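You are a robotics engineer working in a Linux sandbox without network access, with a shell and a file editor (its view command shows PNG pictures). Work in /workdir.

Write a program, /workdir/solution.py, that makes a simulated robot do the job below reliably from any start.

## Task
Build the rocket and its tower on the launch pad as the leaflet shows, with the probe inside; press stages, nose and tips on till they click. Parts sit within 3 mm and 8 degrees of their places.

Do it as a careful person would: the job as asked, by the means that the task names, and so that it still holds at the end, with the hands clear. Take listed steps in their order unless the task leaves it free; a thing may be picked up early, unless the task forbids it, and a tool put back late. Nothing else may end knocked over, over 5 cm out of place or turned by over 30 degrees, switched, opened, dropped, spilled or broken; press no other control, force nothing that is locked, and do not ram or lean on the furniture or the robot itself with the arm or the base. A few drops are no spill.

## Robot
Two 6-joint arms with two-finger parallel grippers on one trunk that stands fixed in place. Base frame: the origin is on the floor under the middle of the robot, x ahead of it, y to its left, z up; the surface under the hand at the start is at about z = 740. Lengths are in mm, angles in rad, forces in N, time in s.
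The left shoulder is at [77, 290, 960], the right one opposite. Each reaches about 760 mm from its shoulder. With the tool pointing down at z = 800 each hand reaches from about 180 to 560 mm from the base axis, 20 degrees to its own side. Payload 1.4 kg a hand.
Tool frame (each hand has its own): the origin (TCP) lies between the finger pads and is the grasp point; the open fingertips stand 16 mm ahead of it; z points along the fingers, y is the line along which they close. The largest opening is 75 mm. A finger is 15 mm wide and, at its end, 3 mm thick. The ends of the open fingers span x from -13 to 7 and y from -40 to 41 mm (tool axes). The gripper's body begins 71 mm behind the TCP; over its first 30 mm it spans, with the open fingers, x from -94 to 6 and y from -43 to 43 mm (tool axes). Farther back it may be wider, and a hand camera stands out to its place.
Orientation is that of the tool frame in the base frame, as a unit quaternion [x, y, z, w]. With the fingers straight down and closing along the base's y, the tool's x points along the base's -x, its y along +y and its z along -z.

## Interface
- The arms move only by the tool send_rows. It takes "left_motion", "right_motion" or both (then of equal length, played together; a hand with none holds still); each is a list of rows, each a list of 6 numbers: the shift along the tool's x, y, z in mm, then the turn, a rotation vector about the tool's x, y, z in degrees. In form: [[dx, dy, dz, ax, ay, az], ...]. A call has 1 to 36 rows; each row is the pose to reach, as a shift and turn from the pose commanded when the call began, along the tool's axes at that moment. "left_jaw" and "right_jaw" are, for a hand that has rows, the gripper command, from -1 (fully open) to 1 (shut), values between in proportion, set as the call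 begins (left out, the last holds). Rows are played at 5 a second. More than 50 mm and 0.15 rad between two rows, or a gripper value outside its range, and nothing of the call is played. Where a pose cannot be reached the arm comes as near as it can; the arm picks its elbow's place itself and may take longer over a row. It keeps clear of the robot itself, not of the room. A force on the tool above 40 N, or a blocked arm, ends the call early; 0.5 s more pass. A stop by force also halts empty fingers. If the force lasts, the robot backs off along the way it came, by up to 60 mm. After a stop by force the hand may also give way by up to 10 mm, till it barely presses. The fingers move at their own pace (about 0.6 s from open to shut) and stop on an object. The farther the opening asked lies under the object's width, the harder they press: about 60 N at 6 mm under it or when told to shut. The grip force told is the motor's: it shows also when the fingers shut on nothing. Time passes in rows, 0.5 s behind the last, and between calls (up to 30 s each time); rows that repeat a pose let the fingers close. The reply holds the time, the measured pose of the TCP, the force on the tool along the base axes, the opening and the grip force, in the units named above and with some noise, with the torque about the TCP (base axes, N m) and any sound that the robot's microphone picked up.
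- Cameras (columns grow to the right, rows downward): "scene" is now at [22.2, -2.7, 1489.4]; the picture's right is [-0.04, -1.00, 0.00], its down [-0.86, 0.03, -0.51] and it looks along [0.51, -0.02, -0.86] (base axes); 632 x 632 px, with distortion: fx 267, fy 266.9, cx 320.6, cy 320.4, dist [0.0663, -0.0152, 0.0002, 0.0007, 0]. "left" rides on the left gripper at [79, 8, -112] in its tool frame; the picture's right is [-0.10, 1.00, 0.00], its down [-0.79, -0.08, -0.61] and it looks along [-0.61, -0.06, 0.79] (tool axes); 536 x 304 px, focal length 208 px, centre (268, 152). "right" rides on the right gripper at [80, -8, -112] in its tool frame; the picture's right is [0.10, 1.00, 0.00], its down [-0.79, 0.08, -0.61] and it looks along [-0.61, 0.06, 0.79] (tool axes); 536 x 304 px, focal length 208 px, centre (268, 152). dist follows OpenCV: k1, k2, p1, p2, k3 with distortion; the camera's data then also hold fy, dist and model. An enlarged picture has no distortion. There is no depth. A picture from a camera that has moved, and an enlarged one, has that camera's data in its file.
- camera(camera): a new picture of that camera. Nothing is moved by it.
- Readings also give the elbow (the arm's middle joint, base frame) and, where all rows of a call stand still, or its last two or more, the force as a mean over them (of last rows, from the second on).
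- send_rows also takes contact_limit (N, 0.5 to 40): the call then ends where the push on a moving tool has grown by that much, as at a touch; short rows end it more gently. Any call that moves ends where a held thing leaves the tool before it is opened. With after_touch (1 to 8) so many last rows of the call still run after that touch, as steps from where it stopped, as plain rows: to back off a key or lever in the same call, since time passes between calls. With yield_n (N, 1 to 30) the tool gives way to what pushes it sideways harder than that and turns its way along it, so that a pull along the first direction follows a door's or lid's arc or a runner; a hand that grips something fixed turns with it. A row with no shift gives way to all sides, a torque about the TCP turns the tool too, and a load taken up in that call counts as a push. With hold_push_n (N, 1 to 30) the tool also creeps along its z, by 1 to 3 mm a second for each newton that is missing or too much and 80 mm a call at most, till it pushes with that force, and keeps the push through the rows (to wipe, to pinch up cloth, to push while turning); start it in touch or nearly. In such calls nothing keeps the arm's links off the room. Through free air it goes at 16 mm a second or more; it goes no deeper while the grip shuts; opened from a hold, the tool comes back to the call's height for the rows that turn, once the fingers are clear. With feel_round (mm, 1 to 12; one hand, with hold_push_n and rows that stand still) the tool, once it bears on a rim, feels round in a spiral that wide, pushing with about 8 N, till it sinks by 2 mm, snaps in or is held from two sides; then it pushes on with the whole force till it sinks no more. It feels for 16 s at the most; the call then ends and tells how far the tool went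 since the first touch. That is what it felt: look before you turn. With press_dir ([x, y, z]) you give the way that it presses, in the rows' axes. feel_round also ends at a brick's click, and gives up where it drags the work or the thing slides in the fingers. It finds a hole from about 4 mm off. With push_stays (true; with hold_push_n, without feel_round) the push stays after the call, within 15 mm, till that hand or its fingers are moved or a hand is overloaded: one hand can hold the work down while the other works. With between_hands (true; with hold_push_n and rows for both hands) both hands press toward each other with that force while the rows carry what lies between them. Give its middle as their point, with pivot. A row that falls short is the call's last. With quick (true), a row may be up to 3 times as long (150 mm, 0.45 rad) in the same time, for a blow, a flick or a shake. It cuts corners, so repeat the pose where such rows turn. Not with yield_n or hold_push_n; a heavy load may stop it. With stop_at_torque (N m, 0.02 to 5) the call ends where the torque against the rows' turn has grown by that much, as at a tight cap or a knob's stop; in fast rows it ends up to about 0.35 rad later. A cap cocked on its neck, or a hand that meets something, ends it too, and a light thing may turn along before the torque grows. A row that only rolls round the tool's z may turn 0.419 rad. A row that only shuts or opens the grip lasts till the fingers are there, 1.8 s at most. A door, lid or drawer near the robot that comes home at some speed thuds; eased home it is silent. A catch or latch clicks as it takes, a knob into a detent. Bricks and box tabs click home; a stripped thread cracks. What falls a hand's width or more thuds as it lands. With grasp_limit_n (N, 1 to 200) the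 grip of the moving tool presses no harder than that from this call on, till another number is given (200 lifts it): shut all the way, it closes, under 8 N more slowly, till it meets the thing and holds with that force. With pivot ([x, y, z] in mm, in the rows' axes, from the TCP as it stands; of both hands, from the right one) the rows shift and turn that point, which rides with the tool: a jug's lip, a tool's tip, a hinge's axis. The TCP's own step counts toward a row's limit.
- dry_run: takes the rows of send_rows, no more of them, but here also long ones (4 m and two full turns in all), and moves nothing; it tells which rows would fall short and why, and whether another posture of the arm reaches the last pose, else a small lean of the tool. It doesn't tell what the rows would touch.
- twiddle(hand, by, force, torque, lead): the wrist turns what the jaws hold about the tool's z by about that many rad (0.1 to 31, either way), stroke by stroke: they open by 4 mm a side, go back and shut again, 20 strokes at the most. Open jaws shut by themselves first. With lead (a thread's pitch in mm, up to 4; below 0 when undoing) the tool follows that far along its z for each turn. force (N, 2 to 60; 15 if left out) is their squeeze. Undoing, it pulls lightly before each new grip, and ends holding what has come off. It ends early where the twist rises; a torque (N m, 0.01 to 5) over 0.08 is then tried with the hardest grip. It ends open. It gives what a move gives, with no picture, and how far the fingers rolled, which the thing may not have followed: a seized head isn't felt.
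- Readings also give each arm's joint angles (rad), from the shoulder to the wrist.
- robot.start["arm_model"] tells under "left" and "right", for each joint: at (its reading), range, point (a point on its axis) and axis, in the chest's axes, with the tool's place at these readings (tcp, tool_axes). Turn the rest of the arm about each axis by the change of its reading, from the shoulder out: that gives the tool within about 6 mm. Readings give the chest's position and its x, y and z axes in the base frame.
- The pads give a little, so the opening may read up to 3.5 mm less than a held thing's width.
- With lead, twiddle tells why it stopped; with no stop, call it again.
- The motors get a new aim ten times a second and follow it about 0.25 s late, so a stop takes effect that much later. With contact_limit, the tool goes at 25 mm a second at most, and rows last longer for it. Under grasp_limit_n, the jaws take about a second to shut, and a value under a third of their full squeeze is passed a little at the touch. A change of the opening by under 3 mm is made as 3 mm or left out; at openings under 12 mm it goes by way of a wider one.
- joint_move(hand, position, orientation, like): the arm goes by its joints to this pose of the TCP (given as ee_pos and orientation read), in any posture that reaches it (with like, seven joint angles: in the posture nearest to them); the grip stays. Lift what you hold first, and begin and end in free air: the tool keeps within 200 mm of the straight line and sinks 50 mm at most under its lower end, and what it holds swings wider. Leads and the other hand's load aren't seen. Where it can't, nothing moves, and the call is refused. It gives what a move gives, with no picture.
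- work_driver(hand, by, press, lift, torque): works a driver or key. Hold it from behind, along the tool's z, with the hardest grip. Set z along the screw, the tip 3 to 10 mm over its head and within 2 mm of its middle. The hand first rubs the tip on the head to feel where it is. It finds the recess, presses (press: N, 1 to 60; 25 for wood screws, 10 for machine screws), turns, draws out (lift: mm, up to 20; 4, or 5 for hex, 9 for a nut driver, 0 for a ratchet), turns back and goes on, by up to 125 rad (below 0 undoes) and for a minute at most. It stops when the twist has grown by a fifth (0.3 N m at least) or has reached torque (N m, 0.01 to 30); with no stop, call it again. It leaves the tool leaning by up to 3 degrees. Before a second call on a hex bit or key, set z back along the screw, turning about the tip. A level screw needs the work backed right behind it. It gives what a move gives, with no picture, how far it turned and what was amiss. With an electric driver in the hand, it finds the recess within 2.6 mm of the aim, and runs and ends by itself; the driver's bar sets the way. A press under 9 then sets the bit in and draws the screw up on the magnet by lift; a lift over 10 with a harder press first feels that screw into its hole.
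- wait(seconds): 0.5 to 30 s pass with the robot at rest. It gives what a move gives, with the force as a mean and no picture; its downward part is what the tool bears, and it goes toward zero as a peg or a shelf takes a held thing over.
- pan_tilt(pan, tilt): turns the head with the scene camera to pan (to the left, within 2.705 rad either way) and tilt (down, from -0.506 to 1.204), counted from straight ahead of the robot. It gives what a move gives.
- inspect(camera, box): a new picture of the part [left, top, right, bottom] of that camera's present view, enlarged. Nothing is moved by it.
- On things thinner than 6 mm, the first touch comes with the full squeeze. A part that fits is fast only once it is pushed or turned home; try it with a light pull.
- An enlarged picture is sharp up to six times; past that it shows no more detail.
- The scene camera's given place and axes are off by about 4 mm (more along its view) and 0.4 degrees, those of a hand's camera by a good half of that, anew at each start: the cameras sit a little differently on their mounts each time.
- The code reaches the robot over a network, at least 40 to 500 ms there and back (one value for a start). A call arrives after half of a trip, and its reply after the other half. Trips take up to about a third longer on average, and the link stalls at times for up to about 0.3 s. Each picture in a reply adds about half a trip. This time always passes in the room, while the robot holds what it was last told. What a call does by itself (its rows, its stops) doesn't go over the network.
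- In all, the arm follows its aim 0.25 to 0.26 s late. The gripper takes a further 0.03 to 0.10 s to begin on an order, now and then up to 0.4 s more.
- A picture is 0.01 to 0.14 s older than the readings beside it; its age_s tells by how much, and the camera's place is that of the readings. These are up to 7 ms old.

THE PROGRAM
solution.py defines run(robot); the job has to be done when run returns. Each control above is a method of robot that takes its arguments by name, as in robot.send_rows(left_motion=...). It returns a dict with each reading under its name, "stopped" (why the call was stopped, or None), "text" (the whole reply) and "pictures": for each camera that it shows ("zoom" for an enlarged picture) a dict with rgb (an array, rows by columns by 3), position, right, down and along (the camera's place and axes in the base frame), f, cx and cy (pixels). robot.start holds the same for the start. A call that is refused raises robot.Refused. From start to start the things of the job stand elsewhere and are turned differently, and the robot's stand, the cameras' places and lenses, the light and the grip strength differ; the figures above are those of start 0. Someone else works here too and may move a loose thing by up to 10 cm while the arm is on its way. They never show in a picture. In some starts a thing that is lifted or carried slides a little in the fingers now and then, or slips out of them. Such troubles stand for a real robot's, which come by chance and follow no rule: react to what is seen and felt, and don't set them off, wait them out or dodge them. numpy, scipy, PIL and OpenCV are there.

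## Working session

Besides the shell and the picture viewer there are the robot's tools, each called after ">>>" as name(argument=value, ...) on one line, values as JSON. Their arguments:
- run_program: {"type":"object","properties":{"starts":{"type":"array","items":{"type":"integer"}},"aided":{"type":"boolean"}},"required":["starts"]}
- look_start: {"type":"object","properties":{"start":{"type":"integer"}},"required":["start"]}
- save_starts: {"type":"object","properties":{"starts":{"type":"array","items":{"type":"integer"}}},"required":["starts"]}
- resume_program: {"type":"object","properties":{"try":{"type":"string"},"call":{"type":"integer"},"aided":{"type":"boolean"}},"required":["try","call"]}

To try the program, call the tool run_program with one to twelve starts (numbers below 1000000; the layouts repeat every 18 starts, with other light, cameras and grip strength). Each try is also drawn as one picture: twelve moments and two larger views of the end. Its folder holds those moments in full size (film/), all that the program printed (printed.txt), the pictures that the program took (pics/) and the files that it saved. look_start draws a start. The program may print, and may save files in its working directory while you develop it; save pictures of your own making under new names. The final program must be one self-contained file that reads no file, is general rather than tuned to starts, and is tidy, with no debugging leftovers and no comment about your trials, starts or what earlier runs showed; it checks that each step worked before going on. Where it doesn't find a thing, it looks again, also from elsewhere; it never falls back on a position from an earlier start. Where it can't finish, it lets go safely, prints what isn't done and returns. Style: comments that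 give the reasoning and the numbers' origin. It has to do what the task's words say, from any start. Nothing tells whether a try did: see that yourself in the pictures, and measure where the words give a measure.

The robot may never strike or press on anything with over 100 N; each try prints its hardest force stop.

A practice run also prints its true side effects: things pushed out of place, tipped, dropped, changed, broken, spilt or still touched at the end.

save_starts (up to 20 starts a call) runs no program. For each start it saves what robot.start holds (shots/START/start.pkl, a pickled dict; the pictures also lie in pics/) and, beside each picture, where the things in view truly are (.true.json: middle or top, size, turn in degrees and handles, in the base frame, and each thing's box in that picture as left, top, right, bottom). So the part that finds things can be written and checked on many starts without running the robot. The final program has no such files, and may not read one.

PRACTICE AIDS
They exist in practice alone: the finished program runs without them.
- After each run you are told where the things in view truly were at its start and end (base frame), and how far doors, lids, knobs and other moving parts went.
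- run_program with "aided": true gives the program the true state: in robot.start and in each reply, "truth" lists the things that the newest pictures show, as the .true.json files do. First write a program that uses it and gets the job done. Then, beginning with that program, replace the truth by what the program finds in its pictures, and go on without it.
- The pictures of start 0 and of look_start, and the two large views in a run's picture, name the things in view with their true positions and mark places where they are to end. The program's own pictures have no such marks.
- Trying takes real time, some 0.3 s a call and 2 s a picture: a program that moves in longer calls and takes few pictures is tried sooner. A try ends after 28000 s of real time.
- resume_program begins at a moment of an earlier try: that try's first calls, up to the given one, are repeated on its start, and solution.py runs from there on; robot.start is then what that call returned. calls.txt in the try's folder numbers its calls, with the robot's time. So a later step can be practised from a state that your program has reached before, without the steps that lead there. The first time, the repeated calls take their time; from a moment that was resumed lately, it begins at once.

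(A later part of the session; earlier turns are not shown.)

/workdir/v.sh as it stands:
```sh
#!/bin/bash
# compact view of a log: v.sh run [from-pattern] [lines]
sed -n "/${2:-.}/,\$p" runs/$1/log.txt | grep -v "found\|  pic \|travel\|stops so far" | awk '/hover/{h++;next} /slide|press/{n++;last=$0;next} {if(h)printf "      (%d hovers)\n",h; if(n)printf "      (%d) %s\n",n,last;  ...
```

```bash
cd /workdir; cat tmp/t82.out; for s in 0 2 3; do echo "--- $s"; grep -n "== DROP\|FAILED\|  found\|lost" runs/052_start$s/log.txt | sed -n '21,200p' | cut -c1-130 | awk '!/found/ || c[$3]++<6' | head -60; done
```

```text
73
min [0.81 0.91 0.78] mean [0.99 1.   0.92]
--- 0
256:== DROP fin [ 373.69 -125.12  944.15] call 208
264:  found upper tank [341.6   78.64 740.  ] 1.0 was [343.09  86.34 740.  ]
664:!! FAILED 4 fin
726:== DROP booster [ 399.97 -349.01  829.38] call 587
734:  found booster [ 354.94 -426.34  752.  ] 0.0 was -
935:== DROP tip [ 507.85 -506.28  846.75] call 746
942:  found tip [ 674.98 -608.08  754.44] -0.31 was -
1060:!! FAILED 12 tip
1076:== DROP lower tank [486.71  -3.57 961.25] call 858
1098:  found tower [551.1  343.41 752.  ] 0.0 was [532.83 298.24 739.93]
1099:  found tower arm [389.97 390.87 740.  ] 1.0 was [453.17 220.28 740.11]
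1100:  found lower tank [581.53 316.45 764.  ] -0.0 was -
1196:== DROP collar [442.58 167.62 885.85] call 957
1205:  found collar [434.43 188.35 769.65] -0.79 was -
1244:  found collar [ 299.29 -249.3   769.65] -0.79 was [ 299.13 -248.36  766.78]
1282:  found collar [ 436.36 -354.37  740.  ] 1.0 was [ 402.47 -392.48  765.29]
1292:  found collar [ 431.85 -340.76  769.65] -0.79 was [ 436.28 -354.32  740.  ]
1334:  found collar [ 409.   -325.99  769.65] -0.79 was [ 409.33 -267.3   765.29]
1375:  found collar [ 404.56 -401.66  771.  ] -1.0 was [ 414.06 -365.2   765.29]
1593:!! FAILED 14 collar
1713:== DROP tower arm [464.02 196.32 997.93] call 1418
1722:  found tower arm [453.17 215.76 740.  ] 1.0 was -
--- 2
73:  found tail [626.94 510.73 763.96] 0.0 was -
89:  found tail [624.99 511.01 764.43] -0.01 was [628.29 510.4  763.08]
237:== DROP fin [365.39  60.92 843.77] call 175
244:  found fin [363.    62.34 744.41] 0.02 was -
397:!! FAILED 4 fin
463:== DROP booster [517.91 -61.8  812.44] call 345
470:  found booster [ 439.76 -244.1   752.  ] 0.0 was -
680:!! FAILED 8 booster
739:== DROP tip [ 500.4  -213.28  950.03] call 544
748:  found tip [ 427.54 -218.41  754.44] -0.31 was -
957:!! FAILED 10 tip
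1015:== DROP lower tank [508.06  -1.33 946.15] call 844
1037:  found lower tank [ 453.19 -162.47  764.  ] 0.0 was -
1077:  found lower tank [ 487.53 -346.07  740.  ] 1.0 was [ 490.38 -380.13  740.  ]
1143:== DROP collar [ 417.72  224.11 1073.3 ] call 950
1151:  found collar [421.86 206.09 769.65] -0.79 was -
1190:  found collar [ 408.07 -196.48  769.65] -0.79 was [ 401.31 -188.7   765.91]
1282:  found collar [ 401.21 -191.73  769.65] -0.79 was [ 407.36 -196.5   769.57]
1327:  found collar [ 410.36 -226.68  769.65] -0.79 was [ 404.21 -188.41  765.29]
1362:  found collar [ 420.36 -426.84  769.65] -0.79 was [ 419.79 -426.32  766.49]
1402:  found collar [ 388.02 -480.41  765.29] -0.28 was [ 416.73 -428.07  765.29]
1440:!! FAILED 14 collar
1456:== DROP tower [691.88 198.26 901.35] call 1212
1464:  found tower [690.63 223.39 752.  ] 0.0 was -
1507:!! FAILED 18 tower
--- 3
184:== DROP fin [463.77 -79.93 938.56] call 132
208:  found fin [413.07  21.48 744.2 ] 0.02 was -
220:  found fin [411.93  20.36 745.1 ] 0.16 was [412.68  21.85 743.41]
365:== DROP fin [379.38 -32.87 820.04] call 278
372:  found fin [424.51 -31.54 752.68] 0.01 was -
393:  found fin [455.23 -29.62 752.3 ] 1.0 was [425.02 -31.82 752.81]
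589:!! FAILED 4 fin
648:== DROP booster [ 426.01 -242.08 1023.86] call 422
657:  found booster [ 398.93 -253.4   752.  ] 0.0 was -
884:== DROP tip [ 462.4  -373.41  826.29] call 600
891:  found tip [ 590.84 -274.78  754.44] -0.31 was -
1132:!! FAILED 10 tip
1235:== DROP lower tank [503.31 429.81 912.56] call 946
1243:  found lower tank [263.44 528.76 764.  ] 0.0 was -
1251:  found fin [449.82 -29.22 761.5 ] -0.51 was [456.25 -26.5  752.99]
1319:== DROP collar [275.11  84.77 827.17] call 1018
1338:  found fin [427.57 -40.01 752.61] 0.35 was [449.84 -29.19 761.5 ]
1468:  found collar [490.36  -8.97 752.3 ] 1.0 was -
1685:!! FAILED 14 collar
1700:== DROP tower [642.46  21.65 939.85] call 1386
1708:  found probe [413.66 123.02 740.  ] 1.0 was [410.9  131.68 740.13]
1709:  found nose [365.32 128.28 764.9 ] -0.25 was [524.66 174.46 769.84]
1710:  found tower [597.96  62.85 752.11] 0.02 was -
1775:!! FAILED 18 tower
```

```bash
cd /workdir && cat src/p4_parts.py
```

```text
# ---------------------------------------------------------------------------
# The parts. Sizes are read off enlarged pictures; each frame has its origin under the part
# as it stands in the rocket, and z up.
# ---------------------------------------------------------------------------

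SPINS = [rot(2, a * DEG) for a in range(0, 360, 10)]


def grips(width, points, headings=(0,)):
    """Tool poses that pinch a part at each (x, z), at every lean about the closing line; higher up
    where the fingertips' corners (7 mm from the pinch each way) would come within 3.5 mm of its foot."""
    return [(shift(x, 0, max(z, 3.5 + 7 * (np.cos(lean) + abs(np.sin(lean))))) @ rot(2, heading * DEG) @ rot(1, -lean)
             @ TOOL_DOWN @ shift(*-PINCH), width)
            for x, z in points for heading in headings for lean in np.arange(-180, 180, 7.5) * DEG]


def side_grips(width, z, ground, points, most, headings=(0, 180)):
    """The same for a part that lies on its side, its axis `ground` mm over the table: they pinch it at
    the level z and at each (x, height over the table), and lean by `most` degrees at most."""
    return [(shift(0, ground * side, z) @ rot(0, 90 * side * DEG) @ G, width) for side in (1, -1)
            for G, _ in grips(width, points, headings) if -G[2, 2] > np.cos((most + 1) * DEG)]


def by_ends(G):
    return abs(G[2, 1]) > 0.5


def column(radius, top, x=0.0, y=0.0, half=(0.0, 0.0)):
    """An upright rounded box that a part fills: what the hand has to keep out of."""
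    return (x, y, *half, radius, top)


def distances(points, room):
    """From each point (..., 3) to the nearest of some columns."""
    x, y, yaw, half_x, half_y, radius, top = room.astype(np.float32).T
    px, py, pz = np.moveaxis(points.astype(np.float32), -1, 0)[..., None]
    dx, dy, c, s = px - x, py - y, np.cos(yaw), np.sin(yaw)
    a, b = np.maximum(np.abs(c * dx + s * dy) - half_x, 0), np.maximum(np.abs(c * dy - s * dx) - half_y, 0)
    a, b = np.maximum(np.sqrt(a * a + b * b) - radius, 0), np.maximum(pz - top, 0)
    return np.sqrt((a * a + b * b).min(-1, initial=1e8))


def stud(radius, z0, z1, colour):
    return [(radius, z0, colour), (radius, z1 - 1, colour), (radius - 1, z1, colour), (0, z1, colour)]


class Kind:
    """One sort of thing. `alike` are the turns after which it is the same; `lying` are its
    poses at rest on its side, and `fallen` those that only a fall leaves. `depth` is how far it slides
    into its seat. `makeshift` holds are good enough to bring it nearer, but not to fit it."""

    def __init__(self, name, solids, columns, holds=(), alike=(np.eye(4),), lying=(), depth=0.0, clicks=False,
                 makeshift=(), fallen=()):
        self.name, self.shape, self.columns = name, Shape(solids), np.array(columns, float)
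        holds = [(G, width, sound) for group, sound in ((holds, True), (makeshift, False))
                 for G, width in group if by_ends(G) or self.fits_in_hand(G, width)]
        self.grips, self.widths, self.sound = (np.array([hold[k] for hold in holds]) for k in range(3))
        self.alike, self.round = np.array(alike), alike is SPINS
        self.depth, self.clicks = depth, clicks
        self.height = self.shape.corners[:, 2].max()
        self.rests = [np.eye(4)] + [self.resting(R) for R in lying]
        self.rests_after_fall = self.rests + [self.resting(R) for R in fallen]

    def resting(self, R):
        return shift(*-apply(R, self.shape.centre)[:2], -apply(R, self.shape.corners)[:, 2].min()) @ R

    def yaws(self, rest):
        """The turns on the table, 15 degrees apart, that differ for one way to rest."""
        return np.arange(0, 360 // len(self.alike) if abs(rest[2, 2]) > 0.99 else 360, 15) * DEG

    def fits_in_hand(self, G, width):
        """Do only the fingers' inner faces touch the part?"""
        centres, radii = hand_balls(G[None], width + 1)
        gaps = distances(centres[0], self.room(np.eye(4))) - radii
        return ((gaps > np.where(np.arange(len(radii)) < 2 * len(FINGER_BALLS), 0, 5)) | (centres[0, :, 2] < -radii - 5)).all()

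    def nearest(self, T, goal):
        """T, turned by that one of the like turns which brings it nearest to `goal`."""
        return T @ self.alike[np.trace((inverse(goal) @ T @ self.alike)[:, :3, :3], axis1=1, axis2=2).argmax()]

    def room(self, T):
        """The columns that it fills at a pose, as (x, y, yaw, half length, half width, radius, top)."""
        if T[2, 2] > 0.97:
            c = self.columns
            return np.c_[apply(T, c[:, [0, 1, 5]])[:, :2], np.full(len(c), yaw_of(T)), c[:, 2:5], c[:, 5] + T[2, 3]]
        heading = np.arctan2(T[1, 2], T[0, 2])
        corners = apply(rot(2, -heading) @ T, self.shape.corners)
        low, high = corners.min(0), corners.max(0)
        return np.array([[*apply(rot(2, heading), (low + high) / 2)[:2], heading, *(high - low)[:2] / 2, 0, high[2]]])


class Assembly:
    """Things that stand on one another, as one upright kind with one shape."""
    rests, alike, yaws = [np.eye(4)], [np.eye(4)], Kind.yaws

    def __init__(self, things):
        self.things, self.shape = things, self
        self.corners = np.vstack([apply(T, shape.corners) for shape, T in things])
        self.centre = (self.corners.min(0) + self.corners.max(0)) / 2
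        self.radius = np.linalg.norm(self.corners - self.centre, axis=1).max() + 0.5

    def edges(self, eye):
        edges = [(shape.edges(apply(inverse(T), eye)), T) for shape, T in self.things]
        return (np.vstack([apply(T, points) for (points, _), T in edges]),
                np.vstack([along @ T[:3, :3].T for (_, along), T in edges]))

    def hit(self, eye, rays):
        hits = [(shape.hit(apply(inverse(T), eye), rays @ T[:3, :3]), T) for shape, T in self.things]
        return first_hit([(t, normal @ T[:3, :3].T, colour) for (t, normal, colour), T in hits])


def tail_solids():
    """A nozzle, a core with the stud, and four sectors whose lips form the T-slots."""
    solids = [Turned([(0, 0, 0), (18.7, 0, BLACK), (13, 15, BLACK), (24, 15, WHITE), (24, 20, WHITE),
                      (12.7, 20, WHITE)] + stud(12.7, 59.5, 68, WHITE)[1:]),
              prism([apply(Q, (13.1, y, 0))[:2] for Q in QUARTERS for y in (-4.4, 4.4)], (20, 59.5), WHITE)]
    arc = np.linspace(np.arcsin(4.4 / 24), np.arccos(4.4 / 24), 12)
    for Q in QUARTERS:
        solids.append(prism([*(24 * np.c_[np.cos(arc), np.sin(arc)]), (13.1, 4.4), (4.4, 13.1)], (20, 59.5), WHITE, Q))
        solids += [prism([(20.4, 2.4 * s), (23.9, 2.4 * s), (23.6, 4.4 * s), (20.4, 4.4 * s)], (20, 58), WHITE, Q)
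                   for s in (-1, 1)]
        solids.append(box((23.5, 23.8), (-2.4, 2.4), (20, 58), GREY, Q))    # the dark inside, as it shows between the lips
    return solids


PAD_TOP = 12.3
PINS = [apply(Q, (33.23, 33.23, 0))[:2] for Q in QUARTERS]
SOCKET_Y = 90.0
RACK_TOP = 6.0
RACK_ROWS = (-54, -18, 18, 54)
RACK_SLOTS = [shift(-23, y, RACK_TOP) for y in RACK_ROWS]
ON_SIDE, ON_HEAD = [rot(1, 90 * DEG)], [rot(0, np.pi)]

PAD = Kind('pad',
           [box((-73.6, 73.6), (-73.6, 111.7), (1.5, PAD_TOP), SLATE),
            box((-73.6, 73.6), (-73.6, 111.7), (0, 1.5), UNKNOWN), square_post(5.85, PAD_TOP, 25.6, 1, SLATE)]
           + [Turned([(0, PAD_TOP, 0)] + stud(3.75, PAD_TOP, 30, SLATE), pin) for pin in PINS]
           + [box((12.25, 16.8), (-16.8, 16.8), (PAD_TOP, 25), SLATE, shift(0, SOCKET_Y, 0) @ Q) for Q in QUARTERS],
           [column(0, PAD_TOP, 0, 19, (74, 93)), column(0, 26, half=(6, 6)), column(0, 25, 0, SOCKET_Y, (17, 17))]
           + [column(4, 30, *pin) for pin in PINS])
RACK = Kind('rack',
            [box((-25.3, 26.3), (-72, 72), (0, RACK_TOP), GREY)]
            + [box((-11.4, 22.5), (y + 2.7 * s, y + 6.4 * s), (RACK_TOP, 16), GREY) for y in RACK_ROWS for s in (-1, 1)],
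            [column(0, RACK_TOP, half=(26, 72))] + [column(0, 16, 5.5, y, (17, 6.4)) for y in RACK_ROWS])
TAIL = Kind('tail', tail_solids(), [column(24, 60), column(13, 68)],
            grips(48, [(0, 38)], (25, 35, 45, 55, 65)), QUARTERS, [rot(1, 90 * DEG) @ rot(2, 45 * DEG)], depth=13.6,
            makeshift=side_grips(68, 34, 24, [(0, 24)], 45), fallen=ON_HEAD)
FIN = Kind('fin',
           [box((0, 5.9), (-4, 4), (0, 39), RED),
            Block([(x, y, z) for x, z in ((5.9, 0), (46, 0), (46, 13), (11, 39), (5.9, 39)) for y in (-2.05, 2.05)], RED)],
           [column(0, 39, 3, 0, (3, 4))] + [column(0, top, x, 0, (5, 2)) for x, top in ((11, 39), (21, 35), (31, 28), (41, 20))],
           grips(4.1, [(22, 23), (28, 22), (33, 21.5)], (0, 180)),
           lying=[rot(0, 90 * side * DEG) @ rot(2, -2.8 * side * DEG) for side in (1, -1)], depth=40,
           # Lying flat, it offers only its edges: the ends of its thick root, or the root's back and the blade's tip.
           makeshift=side_grips(39, 19.5, 4, [(3, 0)], 30) + side_grips(46, 6.5, 3, [(23, 0)], 15, (90, 270)),
           fallen=[rot(1, -90 * DEG)])
BOOSTER = Kind('booster',
               [Turned([(0, 0, 0), (10.9, 0, BLACK), (11, 18.8, BLACK), (12, 18.8, BLUE), (12, 53.9, BLUE),
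                        (12, 59.1, WHITE), (12, 66, BLUE)] + stud(7.5, 66, 74, BLUE))],
               [column(12, 66), column(7.5, 74)], grips(24, [(0, 46), (0, 56)]), SPINS, ON_SIDE, depth=18)
TIP = Kind('tip',
           [Turned([(0, 0, 0), (12, 0, RED), (12, 8, RED), (10.5, 14.4, RED), (7.9, 20, RED), (3.9, 25, RED),
                    (1.3, 28.2, RED), (0, 28.2, RED)])],
           [column(12, 14), column(9.5, 21), column(5, 29)], grips(24, [(0, 11.5)]), SPINS, [rot(1, 108 * DEG)],
           depth=8, clicks=True, makeshift=grips(24, [(0, 16.5), (0, 20)]))
LOWER_TANK = Kind('lower tank',
                  [Turned([(0, 0, 0), (24, 0, WHITE), (24, 30, WHITE), (24, 35, RED), (24, 37, WHITE),
                           (24, 42, RED), (24, 46, WHITE)] + stud(14.9, 46, 55, WHITE))],
                  [column(24, 46), column(15, 55)], grips(48, [(0, 22), (0, 32)]), SPINS, ON_SIDE,
                  depth=8.5, clicks=True, makeshift=side_grips(55, 27.5, 24, [(0, 24)], 0), fallen=ON_HEAD)
COLLAR = Kind('collar',
              [Turned([(0, 9, 0), (15.2, 9, BLACK), (15.2, 0, BLACK), (24, 0, BLACK), (24, 8, BLACK), (20, 22, BLACK)]
                      + stud(8.9, 22, 31, BLACK))],
              [column(24, 14), column(22, 22), column(9, 31)], grips(48, [(0, 11.5)]), SPINS, [rot(1, 106 * DEG)],
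              depth=9, clicks=True, fallen=ON_HEAD + [rot(1, 142 * DEG)])
UPPER_TANK = Kind('upper tank',
                  [Turned([(0, 0, 0), (20, 0, BLUE), (20, 19.9, BLUE), (20, 25.1, WHITE), (20, 30, BLUE)]
                          + stud(16.5, 30, 38, BLUE)[:3]
                          + [(12.4, 38, BLUE), (11.4, 37, BLUE), (11.4, 30, BLUE), (0, 30, BLUE)])],
                  [column(20, 30), column(16.6, 38)], grips(40, [(0, 15)]), SPINS, ON_SIDE, depth=9, clicks=True,
                  fallen=ON_HEAD)
PROBE = Kind('probe',
             [Turned([(0, 0, 0), (11, 0, GOLD), (11, 11.45, GOLD), (11, 16.5, NAVY), (11, 21.5, GOLD),
                      (3.5, 25.5, GLINT), (6.9, 29.5, GLINT), (7, 30.7, SILVER), (0, 30.7, SILVER)])],
             [column(11, 23), column(7, 31)], grips(22, [(0, 20), (0, 13)]), SPINS, ON_SIDE, depth=8)
NOSE = Kind('nose',
            [Turned([(0, 34, 0), (13.5, 34, UNKNOWN), (17, 21, GREY), (17, 1.3, GREY), (18.4, 0, WHITE), (20, 0, WHITE),
                     (20, 22, WHITE), (16.9, 34.1, WHITE), (12.8, 42.7, RED), (8.4, 50.2, RED), (2, 57, RED), (0, 57, RED)])],
            [column(20, 30), column(17, 41), column(11, 52), column(5, 57)], grips(40, [(0, 13)]), SPINS,
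            [rot(1, 104.5 * DEG), rot(1, 114 * DEG)], depth=8, clicks=True)
TOWER = Kind('tower',
             [box((-12, 12), (-12, 12), (0, 11), YELLOW), box((-12, 12), (-12, 12), (135, 140), YELLOW),
              square_post(5, 140, 154, 1.3, YELLOW), box((-11.5, 11.5), (-11.5, 11.5), (11, 135), UNKNOWN)]
             + [box((10, 12), (10, 12), (11, 135), YELLOW, Q) for Q in QUARTERS],
             [column(0, 140, half=(12, 12)), column(0, 154, half=(5, 5))], grips(24, [(0, 85), (0, 102)]), QUARTERS,
             ON_SIDE, depth=13)
TOWER_ARM = Kind('tower arm',
                 [box((5.35, 11), (-11, 11), (0, 12.45), YELLOW, Q) for Q in QUARTERS]
                 + [box((11, 66.1), (-6.85, 6.85), (0, 12), YELLOW)]
                 + [box((x, x + 5.05), (-7.1, 7.1), (1.3, 12.25), BLACK) for x in (38.25, 48.3, 58.35)],
                 [column(0, 13, half=(11, 11)), column(0, 12.3, 38.5, 0, (27.5, 7))],
                 grips(22, [(0, 11.5)], (0, 180)) + grips(14, [(26, 11.5), (45, 11.5)], (0, 180)),
                 lying=[rot(0, 90 * side * DEG) @ rot(2, -4.3 * side * DEG) for side in (1, -1)], depth=14,
                 makeshift=grips(32, [(0, 11.5), (30, 11.5), (52, 11.5)], (-30, 30, 150, 210))
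                 + side_grips(12, 6, 9, [(20, 0), (56, 0)], 45)
                 + [(shift(0, 0, 12) @ rot(0, np.pi) @ G, width) for G, width in grips(14, [(20, 0), (56, 0)], (0, 180))],
                 fallen=ON_HEAD)

# Open fingers on either side of the finished tower. Leaning by 75 degrees or more, they pass 10 mm under its arm.
ASTRIDE = Kind('tower', TOWER.shape.solids, TOWER.columns,
               [(G, width) for G, width in grips(38, [(-5, 98)]) if G[0, 2] > 0.94 and -0.3 < G[2, 2] < 0.01])

# The leaflet, step by step: the part, the step that gave its seat (None: the pad), and its place there.
# Of like parts the far ones come first, so that the hand need not reach over the near ones.
STEPS = ([(TAIL, None, shift(0, 0, PAD_TOP))]
         + [(FIN, 0, QUARTERS[k] @ shift(13.6, 0, 19)) for k in (0, 1, 3, 2)]
         + [(BOOSTER, None, shift(*PINS[k], PAD_TOP)) for k in (0, 3, 1, 2)]
         + [(TIP, 5 + k, shift(0, 0, 66)) for k in range(4)]
         + [(LOWER_TANK, 0, shift(0, 0, 59.7)), (COLLAR, 13, shift(0, 0, 46)), (UPPER_TANK, 14, shift(0, 0, 22)),
            (PROBE, 15, shift(0, 0, 30)), (NOSE, 15, shift(0, 0, 30)), (TOWER, None, shift(0, SOCKET_Y, PAD_TOP)),
            (TOWER_ARM, 18, shift(0, 0, 140) @ rot(2, -90 * DEG))])
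```

```bash
cd /workdir && cat src/p7_plan.py; cat hooks.py | head -80
```

```text
# ---------------------------------------------------------------------------
# Planning: which hand, which grip, and where to put a part down if one grip cannot do it all.
# Everything stands on the table, so a hand that is clear at a pose is clear straight above it too.
# ---------------------------------------------------------------------------

FINGER_GAP = 5.0        # mm of air on each side of a part that the open fingers need at the least
STAND_BACK = 70.0       # mm from a hand-over at which a hand is clear of the other
MOVE_COST = 6.0         # an extra put-down counts as much as a tight and stretched grip
# Safety margins (mm) grow from the fingertips, whose place is known best, toward the arm.
HAND_MARGINS = np.r_[np.tile(0.8 + 0.04 * (16 - FINGER_BALLS[:, 2]), 2), np.full(len(HAND_BALLS), 5.0)]
BALL_GROUPS = [HAND_MARGINS < 1.4, (HAND_MARGINS >= 1.4) & (HAND_MARGINS < 5), HAND_MARGINS >= 5]


# Columns round the robot's crossbar, mast and arm mounts that it keeps its hands out of, mapped with dry_run.
OWN_FRAME = np.array([(0, 0, 0, 166, 480, 0, 860), (0, 0, 0, 0, 0, 61, 1600)]
                     + [(65, y, 0, 0, 0, 65, 1005) for y in (-300, 300)], float)
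FRAME_BALLS = np.r_[HAND_BALLS, [(0, y, z, 10) for y in (-20, 20) for z in (8, -40)]]


def frame_air(arm, q):
    """Air between the robot's frame and the hand as the robot reckons it, less the 10 mm that an aim runs ahead."""
    tools = arm.base @ forward(q)
    centres = FRAME_BALLS[:, :3] @ tools[:, :3, :3].transpose(0, 2, 1) + tools[:, None, :3, 3]
    return (distances(centres, OWN_FRAME) - FRAME_BALLS[:, 3]).min(1) - 10


def clearances(centres, radii, room):
    """Air (n, m) round balls (n, m, 3): over the table and from the columns near them."""
    air = centres[..., 2] - TABLE_Z
    if len(centres):
        low, high = centres.min((0, 1)), centres.max((0, 1))
        reach = room[:, 3:6].sum(1)[:, None] + radii.max() + 30
        near = room[((room[:, :2] > low[:2] - reach) & (room[:, :2] < high[:2] + reach)).all(1)
                    & (room[:, 6] > (centres[..., 2] - radii).min() - 30)]
        for k in range(0, len(centres), 64):
            air[k:k + 64] = np.minimum(air[k:k + 64], distances(centres[k:k + 64], near))
    return air - radii


def arm_balls(arm, q):
    """Centres (n, m, 3) and radii of the balls that fill an arm and its hand at n joints."""
    tools = arm.shoulder.world() @ forward(q + arm.errors[0])
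    centres, radii = zip(hand_balls(tools, arm.opening), link_balls(arm.base, q))
    return np.concatenate(centres, 1), np.concatenate(radii)


def arm_columns(arm, q):
    """Columns that hold an arm at the joints q: the other one may pass beside it or over it."""
    (centres,), radii = arm_balls(arm, q[None])
    return np.c_[centres[:, :2], np.zeros((len(radii), 3)), radii, centres[:, 2] + radii]


def posture_cost(q):
    """Rises toward the joints' ends, where a correction or a push has no room."""
    room = np.minimum(q - Q_MIN, Q_MAX - q) - [0.05, 0.05, 0.03, 0.05, 0.06, 0.08]
    cost = (np.exp(-np.maximum(room, 0) / [0.1, 0.1, 0.22, 0.12, 0.15, 0.1]) * [2, 2, 4, 3, 3, 2]).sum(-1)
    # The elbow's last 20 degrees add only 8 mm of reach, and there the readings are least true.
    cost += 12 * np.exp(-np.maximum(room[..., 2], 0) / 0.11) + 0.4 * q[..., 4] ** 2
    return np.where((room > 0).all(-1), cost, np.inf)


def strain(q, points):
    """The robot ends a call when a joint lags by about 10 degrees. This passes 1 where a push of
    28 N (a usual click) straight down at `points`, in the arm's frame, would bring one that far."""
    frames = joint_frames(q)
    axes = np.stack([frames[:, k, :3, axis] for k, axis in enumerate(AXES)], 1)
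    torques = np.cross(axes, points - frames[:, :6, :3, 3])[..., 2] * 28 / 1000
    return ((torques / STIFFNESS / (10 * DEG)) ** 4).sum(1)


def lean_of(tools):
    """How far the fingers point forward of straight down, away from the hand's camera."""
    return np.arctan2(-tools[..., 2, 0], -tools[..., 2, 2])


def hand_cost(tools, openings, room):
    centres, radii = hand_balls(tools, openings)
    air = clearances(centres, radii + HAND_MARGINS, room)
    least = np.array([air[:, group].min(1) for group in BALL_GROUPS])
    return np.where((least > 0).all(0), (2.5 * np.exp(-np.maximum(least, 0) / [[2], [3], [8]])).sum(0), np.inf)


class Router:
    """Weighs the ways of handling one part. `grips` are tool poses in its frame; if a hand holds it,
    that hold is the last of them. `troubles` are the (arm, tool pose) at which something has gone wrong."""

    def __init__(self, arms, kind, troubles=(), held=None):
        self.arms, self.kind, self.troubles = arms, kind, troubles
        self.grips, self.widths, self.sound = kind.grips, kind.widths, kind.sound
        if held is not None:
            # A hold that is there already is not given up for a millimetre less air at its release.
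            self.grips = np.r_[self.grips, [inverse(held.T)]]
            self.widths, self.sound = np.r_[self.widths, held.parent.opening - 2], np.r_[self.sound, held.parent.sound]

    def costs(self, T, room, rise, pressed):
        """For the part at T: the cost (arm, grip) of holding it there and up to `rise` mm higher,
        and which of its like turns gives that cost."""
        tools = T @ self.kind.alike[:, None] @ self.grips
        lean = lean_of(tools)
        level = np.abs(tools[..., 2, 1])
        # The hand's camera sees a part and what is under it best at a lean of about 25 degrees.
        base = ((lean - 25 * DEG) / (35 * DEG)) ** 2 + 8 * level + 3 * ~self.sound
        possible = (level < 0.7) & (lean > -55 * DEG) & (lean < 101 * DEG)
        openings = np.broadcast_to(self.widths, base.shape)[possible] + 2 * FINGER_GAP
        tools = tools[possible]
        # The crossbar hides a part that lies close under it from a camera behind the fingers.
        sight = tools[:, None, :3] @ np.array([(60, 0, -84, 1), (40, 0, -56, 1)])[..., None]
        base[possible] += 3 * np.exp(-distances(sight[..., 0], OWN_FRAME[:1]).min(1) / 6)
        costs = np.full((len(self.arms),) + base.shape, np.inf)
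        for cost, arm in zip(costs, self.arms):
            q = arm.joints_for(tools)
            with np.errstate(invalid='ignore'):
                c = base[possible] + np.maximum(posture_cost(q),
                                                0.7 * posture_cost(arm.joints_for(shift(0, 0, rise) @ tools)))
                if pressed:
                    c += np.fmin(strain(q, apply(inverse(arm.base), T[:3, 3])), 8)
            for trouble in (T for other, T in self.troubles if other is arm):
                c += 4 * np.exp(-(((tools - trouble)[:, :3] / [0.35, 0.35, 0.35, 30]) ** 2).sum((1, 2)))
            ok = np.isfinite(c)
            if ok.any():
                c[ok] += hand_cost(tools[ok], openings[ok], room)
                ok = np.isfinite(c)
            if ok.any():
                air = np.minimum(clearances(*link_balls(arm.base, q[ok]), room).min(1) - 12, frame_air(arm, q[ok]))
                c[ok] += np.where(air > 0, 2 * np.exp(-np.maximum(air, 0) / 8), np.inf)
            cost[possible] = c
        return costs.min(1), costs.argmin(1)

    def station(self, T, room, rise=None, shorts=(0.0,), pressed=False):
        rise = rise or 0.5 * self.kind.height + 25
        found = [self.costs(shift(0, 0, short) @ T, room, rise - short, pressed) for short in shorts]
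        costs = np.array([cost + short / 8 for (cost, _), short in zip(found, shorts)])
        best = costs.argmin(0)
        turn = np.choose(best, [turn for _, turn in found])
        return Station(T, T, costs.min(0), costs.min(0), turn, np.array(shorts)[best], False)

    def seat(self, T, room):
        station = self.station(T, room, self.kind.depth + 10, (0, 6, 12, 18) if self.kind is FIN else (0,), self.kind.clicks)
        # Leaning back, the camera sees a round part end-on and misses its tilt; near level, it loses a small one.
        lean = lean_of(self.grips)
        blind = self.kind.round & (lean < -20 * DEG) | (self.kind is TIP) & (lean > 62 * DEG)
        cost = np.where(self.sound, station.cost + 1.5 * MOVE_COST * blind, np.inf)
        return station._replace(cost=cost, again=cost, seat=True)

    def hand(self, arm):
        cost = np.full((len(self.arms), len(self.grips)), np.inf)
        cost[self.arms.index(arm), -1] = 0
        return Station(None, None, cost, None, None, None, False)

    def between(self, spots, room, lying, tilted):
        """Stations at the freest of the spots before each arm and between the arms, at all turns: with the part
        upright, in the poses `lying`, and in those, `tilted`, from which it drops onto its foot."""
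        air = np.minimum(distances(spots, room), 110)
        air[air < self.kind.shape.radius * 0.5 + 25] = -np.inf
        stations = []
        for y in 3 * (0, 280, -280):
            merit = air - 0.2 * np.linalg.norm(spots[:, :2] - (400, y), axis=1)
            if np.isfinite(merit.max()):
                spot = spots[merit.argmax()]
                air[np.linalg.norm(spots - spot, axis=1) < 100] = -np.inf
                for rest in [np.eye(4)] + lying + tilted:
                    here = [self.station(on_table(*spot[:2], yaw) @ rest, room) for yaw in self.kind.yaws(rest)]
                    if rest[2, 2] > 0.99:
                        upright = here[0]
                    elif rest[2, 2] > 0.8:
                        here = [s._replace(cost=s.cost + 2, rest=upright.T, again=upright.again) for s in here]
                    stations += here
        return [station for station in stations if np.isfinite(station.cost.min())]


# A pose T at which a part may be taken or left, and the one at which it then comes to `rest`. For each arm
# and grip it has a cost, one for taking the part `again`, the like turn of the part that it needs, and how
# far `short` of the pose the part is let go where the fingers cannot follow (a fin).
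Station = collections.namedtuple('Station', 'T rest cost again turn short seat')


def best_move(start, end):
    cost = start.cost + end.cost
    return cost.min(), np.unravel_index(cost.argmin(), cost.shape)


def best_detour(start, end, stations):
    """The cost of the cheapest way by one or two of the stations, and the first of them."""
    if not stations:
        return np.inf, None
    costs, again = (np.array([cost.ravel() for cost in part]) for part in zip(*((s.cost, s.again) for s in stations)))
    onward = (again + end.cost.ravel()).min(1)
    onward = np.minimum(onward, [((costs + c).min(1) + onward).min() + MOVE_COST for c in again])
    total = (costs + start.cost.ravel()).min(1) + MOVE_COST + onward
    return total.min(), stations[total.argmin()]


def second_grips(kind, G, opening):
    """The cost of each grip for a second hand, while the first has the grip G and room to open by 15 mm.
    Those count that come from above, and so can stand the part on the table."""
    fit = kind.sound & (kind.grips[:, 2, 2] < -0.49)
    (first,), first_radii = hand_balls(G[None], opening + 15)
    air = np.inf
    for back in (0, 25):
        centres, radii = hand_balls(kind.grips[fit] @ shift(0, 0, -back), kind.widths[fit] + 20)
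        air = np.minimum(air, (np.linalg.norm(centres[:, :, None] - first, axis=-1) - radii[:, None] - first_radii).min((1, 2)))
    costs = np.full(len(fit), np.inf)
    costs[fit] = np.where(air > 5, 20 * np.exp(-air / 6), np.inf)
    return costs


def meeting(giver, taker, G, room, rng):
    """The pose for the part in one hand at which the other best takes it with the grip G; None if there is none.
    Before and after, each hand stands back along its fingers, and has a free way up from there."""
    places = np.c_[rng.uniform((330, -120, TABLE_Z + 130), (480, 120, TABLE_Z + 280), (20000, 3))]
    poses = np.array([pose(R, place) for R, place in zip(Rotation.random(len(places), rng).as_matrix(), places)])
    joints = np.array([[arm.joints_for(poses @ grip @ shift(0, 0, -back)) for back in (0, STAND_BACK)]
                       for arm, grip in ((giver, inverse(giver.held.T)), (taker, G))])
    with np.errstate(invalid='ignore'):
        costs = posture_cost(joints).max(1).sum(0)
    for k in np.argsort(costs)[:np.isfinite(costs).sum()]:
        (give, gone), (take, ready) = joints[:, :, k]
        if all(frame_air(arm, q[None]) > 10 and clearances(*arm_balls(arm, q[None]), room).min() > 30
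               and clearances(*arm_balls(arm, q[None]), arm_columns(other, other_q)).min() > 15
               for arm, q, other, other_q in ((taker, ready, giver, give), (giver, gone, taker, take))):
            return poses[k]


def climb(q):
    """Joints on a way up from q in steps of 20 mm: straight up, and toward the shoulder where the arm is too short."""
    T = forward(q)
    inward, back, way = -unit(T[:2, 3]), 0, [q]
    elbow = np.clip(q[2], Q_MIN[2], -60 * DEG)      # a straighter one gains 6 mm, and follows badly
    for up in range(20, 260, 20):
        while not (higher := backward(shift(*inward * back, up) @ T))[2] > elbow + up / 1000 and back < 300:
            back += 5
        if np.isfinite(higher).all():
            way.append(np.clip(higher, Q_MIN, Q_MAX))
    return np.array(way)


def travel_path(arm, goal, room, load):
    """A way from where the arm is up, across and down to the joints `goal`, and the pace (mm a row)
    that the air along it allows. `load` are balls in the tool frame."""
    widened = room + [0, 0, 0, 0, 0, 80, 0]     # a thing may have been moved since it was last seen

    def survey(q):
        """The air at each of some joints, and a cost for it. A fast tool strays by centimetres."""
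        tools = arm.shoulder.world() @ forward(q + arm.errors[0])
        carried = load[:, :3] @ tools[:, :3, :3].transpose(0, 2, 1) + tools[:, None, :3, 3], load[:, 3]
        centres, radii = zip(arm_balls(arm, q), carried)
        centres, radii = np.concatenate(centres, 1), np.concatenate(radii)
        air = np.minimum(clearances(centres, radii, room).min(1), frame_air(arm, q) + 10)
        unsafe = clearances(centres[:, ::4], radii[::4], widened).min(1) < 10
        return air, np.maximum(35 - air, 0) ** 2 / 15 + 200 * (air < 3) + 4 * unsafe

    def across(a, b):
        return np.linspace(a, b, int(np.abs(b - a) @ [500, 500, 400, 250, 180, 130] / 25) + 3)[1:-1]

    def effort(a, b):
        return np.abs(b - a) @ [30, 30, 30, 12, 9, 6]

    def climbing(way):
        """Going straight up or down is safe however little air there is."""
        places = forward(way)[:, :2, 3]
        return np.cumsum(2 + np.clip(np.linalg.norm(places - places[0], axis=1) / 10, 0.05, 1) * survey(way)[1])

    ups, downs = climb(arm.q), climb(goal)
    leave, arrive = climbing(ups), climbing(downs)
    best = np.inf, None
    for bound, i, j in sorted((leave[i] + arrive[j] + effort(a, b), i, j)
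                              for i, a in enumerate(ups) for j, b in enumerate(downs) if i % 2 == j % 2 == 0):
        if bound < best[0]:
            middle = np.vstack([ups[i], across(ups[i], downs[j]), downs[j]])
            total = bound + survey(middle)[1].sum()
            if total < best[0]:
                best = total, np.vstack([ups[1:i], middle, downs[:j][::-1]])
    DEV.log('    travel', len(best[1]), survey(best[1])[0].round()[::2].astype(int))  # dev
    return best[1], np.clip(0.8 * survey(best[1])[0], 8, 45)
import pickle,time,os,traceback
from PIL import Image
class Dev:
    n=0;t0=time.time();f=None;save=True;plans=0;last=None
    def log(s,*a):
        if s.f is None: s.f=open('log.txt','w');np.set_printoptions(precision=2,suppress=True,linewidth=190)
        print(*[round(float(x),2) if isinstance(x,(float,np.floating)) else x for x in a],file=s.f,flush=True)
    def clock(s): return round(time.time()-s.t0)
    def reply(s,arm,r):
        if arm.name+'_contact_force' in r: s.last=r
        for l in r['text'].split('\n'):
            if l.startswith(('heard','stopped')): s.log('    !!',l)
    def checkpoint(s,job):
        os.makedirs('ck',exist_ok=True);G=globals();names={id(v):k for k,v in G.items() if isinstance(v,(type,Kind))}
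        class P(pickle.Pickler):
            def persistent_id(p,o):
                if o is job.robot: return 'ROBOT'
                if isinstance(o,Picture): o.blurred={};o.rgb=o.rgb[:1,:1]
                return names.get(id(o)) if isinstance(o,Kind) or (isinstance(o,type) and o.__module__==Kind.__module__) else None
        with open('ck/%d.pkl'%s.calls,'wb') as f: P(f).dump(job)
    def restore(s,path,robot):
        G=globals()
        class U(pickle.Unpickler):
            def persistent_load(u,k): return robot if k=='ROBOT' else G[k]
        if robot is not None: robot.n=s.calls=int(os.path.basename(path)[:-4])
        job=U(open(path,'rb')).load()
        for b in job.stock: b.__dict__.setdefault('fallen',b.lost or (b.kind is not NOSE and b.parent is None and b.world()[2,2]<.9))
        return job
    def force(s,arm): return s.last[arm.name+'_contact_force']
    def plan(s,plan,tiles):
        s.plans+=1
        if s.plans==1: pickle.dump([dict(rgb=t.rgb.astype('u1'),f=t.f,cx=t.centre[0]+.5,cy=t.centre[1]+.5,position=t.given[:3,3],right=t.given[:3,0],down=t.given[:3,1],along=t.given[:3,2]) for t in tiles],open('tiles.pkl','wb'))
    def observed(s,job,pic,camera,bodies):
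        s.n+=1
        s.log('      pic',s.n,' '.join('%s:%d/%.2f/%.1f'%(b.kind.name[:4]+b.kind.name[-1],*b.last) for b in bodies if getattr(b,'last',(0,))[0]))
        truth=getattr(job.robot,'truth',None)
        if truth:
            for b in bodies[-1:]:
                if getattr(b,'last',(0,))[0] and len(bodies)<25:
                    c=apply(b.world(),b.kind.shape.centre)
                    t=min(truth,key=lambda t:np.linalg.norm(c-t['centre']))
                    if np.linalg.norm(c-t['centre'])<15: s.log('      pic err',b.kind.name,c-t['centre'],'tilt',np.degrees(np.arccos(min(b.world()[2,2],1))),t['tilt'])
        if not s.save: return
        arm=camera.parent
        if arm and not np.abs(pic.turn-np.eye(4)).any():
            pickle.dump(dict(n=s.n,pic=s.pics,cam=camera.world()@pic.turn,tool=arm.world(),opening=arm.opening,bodies=[(b.kind.name,b.world(),b.built,b is arm.held,getattr(b,'last',None) if b in bodies else None) for b in job.bodies()]),s.sf);s.sf.flush()
        th=job.things(camera.parent);E=Edges(pic,camera.world()@pic.turn,th,range(len(th)))
        im=pic.rgb.clip(0,255).astype('u1').copy()
        if len(E.pixel):
            off,st=E.match(2.5)
            for p,o,t in zip(E.pixel,off,st): cv2.circle(im,tuple(np.round(p*4).astype(int).tolist()),2,(0,255,0) if t>.2 and abs(o)<1.3 else (255,0,255),-1,cv2.LINE_AA,2)
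        cv2.putText(im,str(s.n),(4,16),0,.5,(0,255,255))
        os.makedirs('ov',exist_ok=True);Image.fromarray(im).save('ov/%03d.jpg'%s.n,quality=88)
DEV=Dev()
class Spy:
    """Wraps the robot; keeps a trace of all calls and logs unusual reply lines."""
    STD=('clock','left_','right_','chest','head pan','left joints allow','right joints allow','heard','stopped','stops so far')
    def __init__(s,robot):
        s._r=robot;s.start=robot.start;s.Refused=robot.Refused;s.n=0;s.f=open('trace.pkl','wb');DEV.sf=open('scenes2.pkl','wb');DEV.pics=-1;s.truth=None
    def __getattr__(s,name):
        fn=getattr(s._r,name)
        def call(**k):
            r=fn(**k);s.n+=1
            if 'truth' in r: s.truth=r['truth']
            odd=[l for l in r['text'].split('\n') if l.strip() and not l.startswith(s.STD)]
            if name in('camera','inspect'): DEV.pics+=1
            else:
                for l in odd: DEV.log('    ##',s.n,name,l[:260])
            pickle.dump((s.n,name,k,{a:b for a,b in r.items() if a!='pictures'},DEV.extra),s.f);s.f.flush();DEV.extra=None
            DEV.calls=s.n
            return r
        return call
DEV.extra=None;DEV.calls=0
```

```bash
cd /workdir && W=150 ./v.sh 052_start2 "DROP tip" 70; echo ------; W=150 ./v.sh 052_start3 "DROP tip" 45
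```

```text
== DROP tip [ 500.4 -213.28 950.03] call 544
 !! heard: thud
!! SETBACK DROP tip
== recover []
!! SETBACK the tip is not in the hand
== recover ['tip']
== step 10 pick tip right cost 31.06 lean 3 at [ 417. -219. 760.] table short 0.0 t 1586 call 559
 slid tip 0.63 0.89 [-2.92 6.07 -1.58 -0.26 -0.3 -1.21]
 centred after 1 [-0.07 0.62 0.15 -1.18 -0.01 -1.28]
== step 10 deliver tip right cost 29.56 lean 4 at [ 511. -284. 761.] table short 0.0 t 1642 call 569
 put down [-0.48 -0.27 -0.34 -0.56 -0.4 2.45] [1.1, -0.3, 2.0]
== step 10 pick tip right cost 31.95 lean -1 at [ 507. -279. 760.] table short 0.0 t 1723 call 578
 centred after 3 [-1.88 -0.35 0. -0.3 -0.35 -0.46]
== step 10 deliver tip right cost 29.75 lean 6 at [ 408. -198. 760.] table short 0.0 t 1786 call 591
 put down [ 0.27 -0.01 -0.12 -0.32 -1.21 1.4 ] [-1.3, -1.6, 3.5]
 slid tip 0.36 0.89 [12.59 6.12 1.51 -1.25 2.9 0.65]
== step 10 pick tip right cost 31.97 lean -1 at [ 414. -199. 760.] table short 0.0 t 1861 call 603
 centred after 1 [ 0.26 0.62 -0.2 -0.33 -0.83 -0.86]
== step 10 deliver tip right cost 29.53 lean 5 at [ 408. -198. 761.] table short 0.0 t 1910 call 612
 put down [ 0.39 -0.01 0.09 -0.09 -0.6 1.6 ] [-0.9, -0.8, 4.4]
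== step 10 pick tip right cost 31.55 lean 3 at [ 406. -203. 760.] table short 0.0 t 1975 call 622
 centred after 2 [ 1.67 0.49 0.37 0.33 0.12 -1.05]
== step 10 deliver tip right cost 29.44 lean 6 at [ 408. -198. 761.] table short 0.0 t 2023 call 632
 put down [ 0.12 0.01 -0.02 -0.1 -0.08 0.98] [-2.1, -0.9, 3.3]
== step 10 pick tip right cost 23.33 lean -28 at [ 411. -205. 759.] seat short 0 t 2084 call 641
 centred after 2 [ 1.51 0.57 -0.35 -1.39 0.86 -0.16]
== step 10 deliver tip right cost 32.52 lean -23 at [ 411. -203. 759.] table short 0.0 t 2133 call 652
 put down [ 0.32 0.16 0.01 -0.5 -0.62 0.78] [0.6, -0.4, 1.4]
 slid tip 0.51 0.93 [15.16 6.3 0.81 -1.8 10.09 1.88]
== step 10 pick tip right cost 32.4 lean -1 at [ 414. -198. 760.] table short 0.0 t 2201 call 661
 centred after 1 [ 0.31 -0.06 0.21 0.48 0.84 -0.37]
== step 10 deliver tip right cost 29.65 lean 5 at [ 409. -199. 760.] table short 0.0 t 2256 call 670
 put down [-0.08 -0.03 0.01 -0.54 0.08 1.6 ] [0.0, -0.7, 3.2]
== step 10 pick tip right cost 31.38 lean 1 at [ 413. -199. 760.] table short 0.0 t 2324 call 680
 centred after 1 [ 0.76 0.2 -0.3 0.62 -0.32 -0.25]
== step 10 deliver tip right cost 29.65 lean 6 at [ 408. -198. 760.] table short 0.0 t 2387 call 689
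 put down [ 0.35 0.16 0.24 -0.51 -0.18 1.52] [-1.1, -0.7, 3.1]
== step 10 pick tip right cost 31.31 lean 0 at [ 412. -200. 760.] table short 0.0 t 2458 call 698
 slid tip 0.65 0.85 [ 1.06 1.12 1.18 0.38 -0.09 -0.38]
 centred after 1 [ 0.51 -0.63 -0.33 0.96 -0.46 -0.01]
== step 10 deliver tip right cost 29.78 lean 5 at [ 408. -198. 760.] table short 0.0 t 2512 call 708
 put down [ 0.37 -0.09 0.23 -0.48 -0.33 1.58] [-1.1, -0.6, 2.4]
 slid tip 0.54 0.72 [-9.36 4.16 0.04 -0.94 -6.21 1.79]
== step 10 pick tip right cost 31.73 lean -1 at [ 406. -204. 760.] table short 0.0 t 2576 call 717
 centred after 1 [-0.27 0.29 0.17 -0.6 0.63 -0.06]
== step 10 deliver tip right cost 29.79 lean 4 at [ 409. -199. 760.] table short 0.0 t 2624 call 726
 put down [ 0.05 -0.08 0.22 -0.34 0.17 1.25] [0.4, -0.5, 2.0]
== step 10 pick tip right cost 23.67 lean -30 at [ 412. -204. 758.] seat short 0 t 2698 call 736
 centred after 0 [ 0.55 0.26 -0.53 0.39 -0.46 -0.91]
== step 10 deliver tip right cost 32.28 lean -25 at [ 410. -201. 760.] table short 0.0 t 2767 call 744
 put down [ 0.4 0.16 0.01 -0.59 -0.37 0.96] [-0.7, -0.9, 1.6]
== step 10 pick tip right cost 23.04 lean -28 at [ 411. -204. 759.] seat short 0 t 2880 call 753
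 centred after 1 [ 0.36 0.43 -0.28 -0.12 -0.91 -0.24]
== step 10 deliver tip right cost 32.75 lean -24 at [ 410. -201. 759.] table short 0.0 t 2950 call 763
 put down [ 0.27 0.05 0.25 -0.3 -0.19 1.66] [-3.2, -0.3, 1.5]
== step 10 pick tip right cost 23.03 lean -27 at [ 412. -204. 759.] seat short 0 t 3051 call 772
 centred after 1 [ 0.7 0.14 -0.28 0.18 -0.18 -0.45]
!! FAILED 10 tip
== step 11 pick tip right cost 2.75 lean 30 at [ 404. -402. 761.] seat short 0 t 3151 call 797
 centred after 1 [ 0.58 -0.69 0.46 0.04 1.63 -0.35]
== step 11 deliver tip right cost 2.05 lean 29 at [516. 8. 840.] seat short 0 t 3168 call 805
 (6 hovers)
 landed [-0.12 0.2 7.25] [-0.06 0.35 -2.26] F [-3.2, -1.4, 0.7]
 (5) slide 11 [0.89 2.46 3.25] [ 0.42 -0.42 0.16] F [0.0, -0.5, 12.5]
 slid [3.11 1.76 6.11] [ 0.69 -0.79 0.01] F [-1.7, -1.0, 2.4]
 (3) press 20 [0.53 0.46 1.15] [ 0.29 -0.27 0.11] F [-1.6, -2.1, 12.4]
 !! heard: snap
 (1) press 24 [ 0.05 0.74 -3.25] [ 0.16 -0.13 0.12] F [-3.6, -2.4, 10.4]
 left [ 0.31 -0.11 0.52] [ 0.07 0.11 -0.03] F [1.2, 1.5, 0.0]
== step 13 pick lower tank left cost 3.27 lean 37 at [569. 247. 779.] seat short 0 t 3395 call 832
------
== DROP tip [ 462.4 -373.41 826.29] call 600
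!! SETBACK DROP tip
== recover []
!! SETBACK the tip is not in the hand
== recover ['tip']
== step 10 pick tip right cost 31.22 lean 18 at [ 579. -282. 760.] table short 0.0 t 1783 call 624
 slid tip 0.54 0.9 [-4.95 5.21 -0.24 -0.06 -0.41 -0.76]
 centred after 1 [ 0.93 0.24 0.32 -1.22 -0.71 -0.07]
== step 10 deliver tip right cost 29.74 lean 18 at [ 490. -359. 759.] table short 0.0 t 1844 call 634
 put down [ 0.11 0.35 -0.37 0.2 -1.55 -0.31] [0.7, 0.6, 2.1]
 slid tip 0.31 0.91 [-16.58 6.36 -1.53 -1.16 -10.97 2.22]
== step 10 pick tip right cost 32.4 lean -1 at [ 481. -357. 759.] table short 0.0 t 1919 call 643
 centred after 1 [ 0.97 -0.15 0.09 0.37 1.33 -0.69]
== step 10 deliver tip right cost 28.99 lean 5 at [ 409. -279. 761.] table short 0.0 t 1977 call 654
 put down [ 0.18 0.11 -0.03 -0.18 -2.45 0.49] [-2.6, 0.8, 1.8]
== step 10 pick tip right cost 23.21 lean -30 at [ 408. -285. 759.] seat short 0 t 2047 call 663
 centred after 1 [ 0.56 -0.14 -0.33 -0.12 -0.45 -0.41]
== step 10 deliver tip right cost 31.95 lean -25 at [ 291. -241. 759.] table short 0.0 t 2103 call 672
 put down [-0.03 0.51 0.16 -0.46 -1.17 -0.41] [0.5, 0.2, 1.8]
 slid tip 0.1 0.89 [-18.78 6.42 -3.28 -2.2 -11.68 2.84]
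== step 10 pick tip right cost 32.02 lean -1 at [ 285. -249. 760.] table short 0.0 t 2181 call 682
 centred after 1 [ 0.07 -0.56 0.18 0.92 0.67 -0.59]
== step 10 deliver tip right cost 29.11 lean 4 at [ 409. -277. 761.] table short 0.0 t 2244 call 691
 put down [ 0.05 -0.07 0.01 -0.02 1.17 0.5 ] [1.6, -0.5, 4.1]
 slid tip 0.45 0.77 [-13.55 6.84 -1.99 -1.69 -2.63 0.46]
== step 10 pick tip right cost 31.72 lean -2 at [ 404. -283. 760.] table short 0.0 t 2324 call 704
 centred after 1 [ 1.26 0.24 0.23 0.93 0.67 -0.75]
== step 10 deliver tip right cost 29.07 lean 6 at [ 409. -278. 761.] table short 0.0 t 2395 call 713
 put down [0.14 0.05 0.22 0.11 0.86 0.3 ] [-0.3, -1.1, 2.3]
 slid tip 0.41 0.7 [-13.76 5.21 -1.68 -1.47 -3.4 0.75]
== step 10 pick tip right cost 31.61 lean 0 at [ 403. -283. 760.] table short 0.0 t 2478 call 725
 centred after 1 [-0.2 0.15 0.16 0.43 -0.65 0.32]
== step 10 deliver tip right cost 29.59 lean 5 at [ 409. -277. 759.] table short 0.0 t 2535 call 734
 put down [ 0.03 0.06 -0.22 -0.23 -0.99 0.29] [-1.4, 0.5, 2.4]
== step 10 pick tip right cost 30.93 lean 0 at [ 413. -280. 760.] table short 0.0 t 2609 call 744
 slid tip 0.69 0.85 [1.19 0.69 1.07 0.43 0.32 0.27]
 centred after 2 [ 1.56 -0.5 -0.02 -0.93 0.61 -1.05]
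== step 10 deliver tip right cost 29.03 lean 6 at [ 409. -278. 761.] table short 0.0 t 2671 call 755
 put down [-0.03 -0.02 0.08 0.21 -1.46 -0.14] [-0.5, 0.0, 4.1]
== step 10 pick tip right cost 23.01 lean -28 at [ 408. -284. 759.] seat short 0 t 2768 call 764
 centred after 0 [ 0.29 0.43 0.09 0.22 -1.17 -0.85]
== step 10 deliver tip right cost 31.86 lean -24 at [ 290. -241. 760.] table short 0.0 t 2861 call 773
 put down [ 0.33 0.28 -0.08 -0.3 -1.78 -0.24] [-1.0, -0.6, 3.0]
== step 10 pick tip right cost 31.41 lean 3 at [ 289. -238. 760.] table short 0.0 t 2966 call 782
 centred after 0 [-0.18 -0.38 -0.16 1.25 -1.1 -0.02]
```

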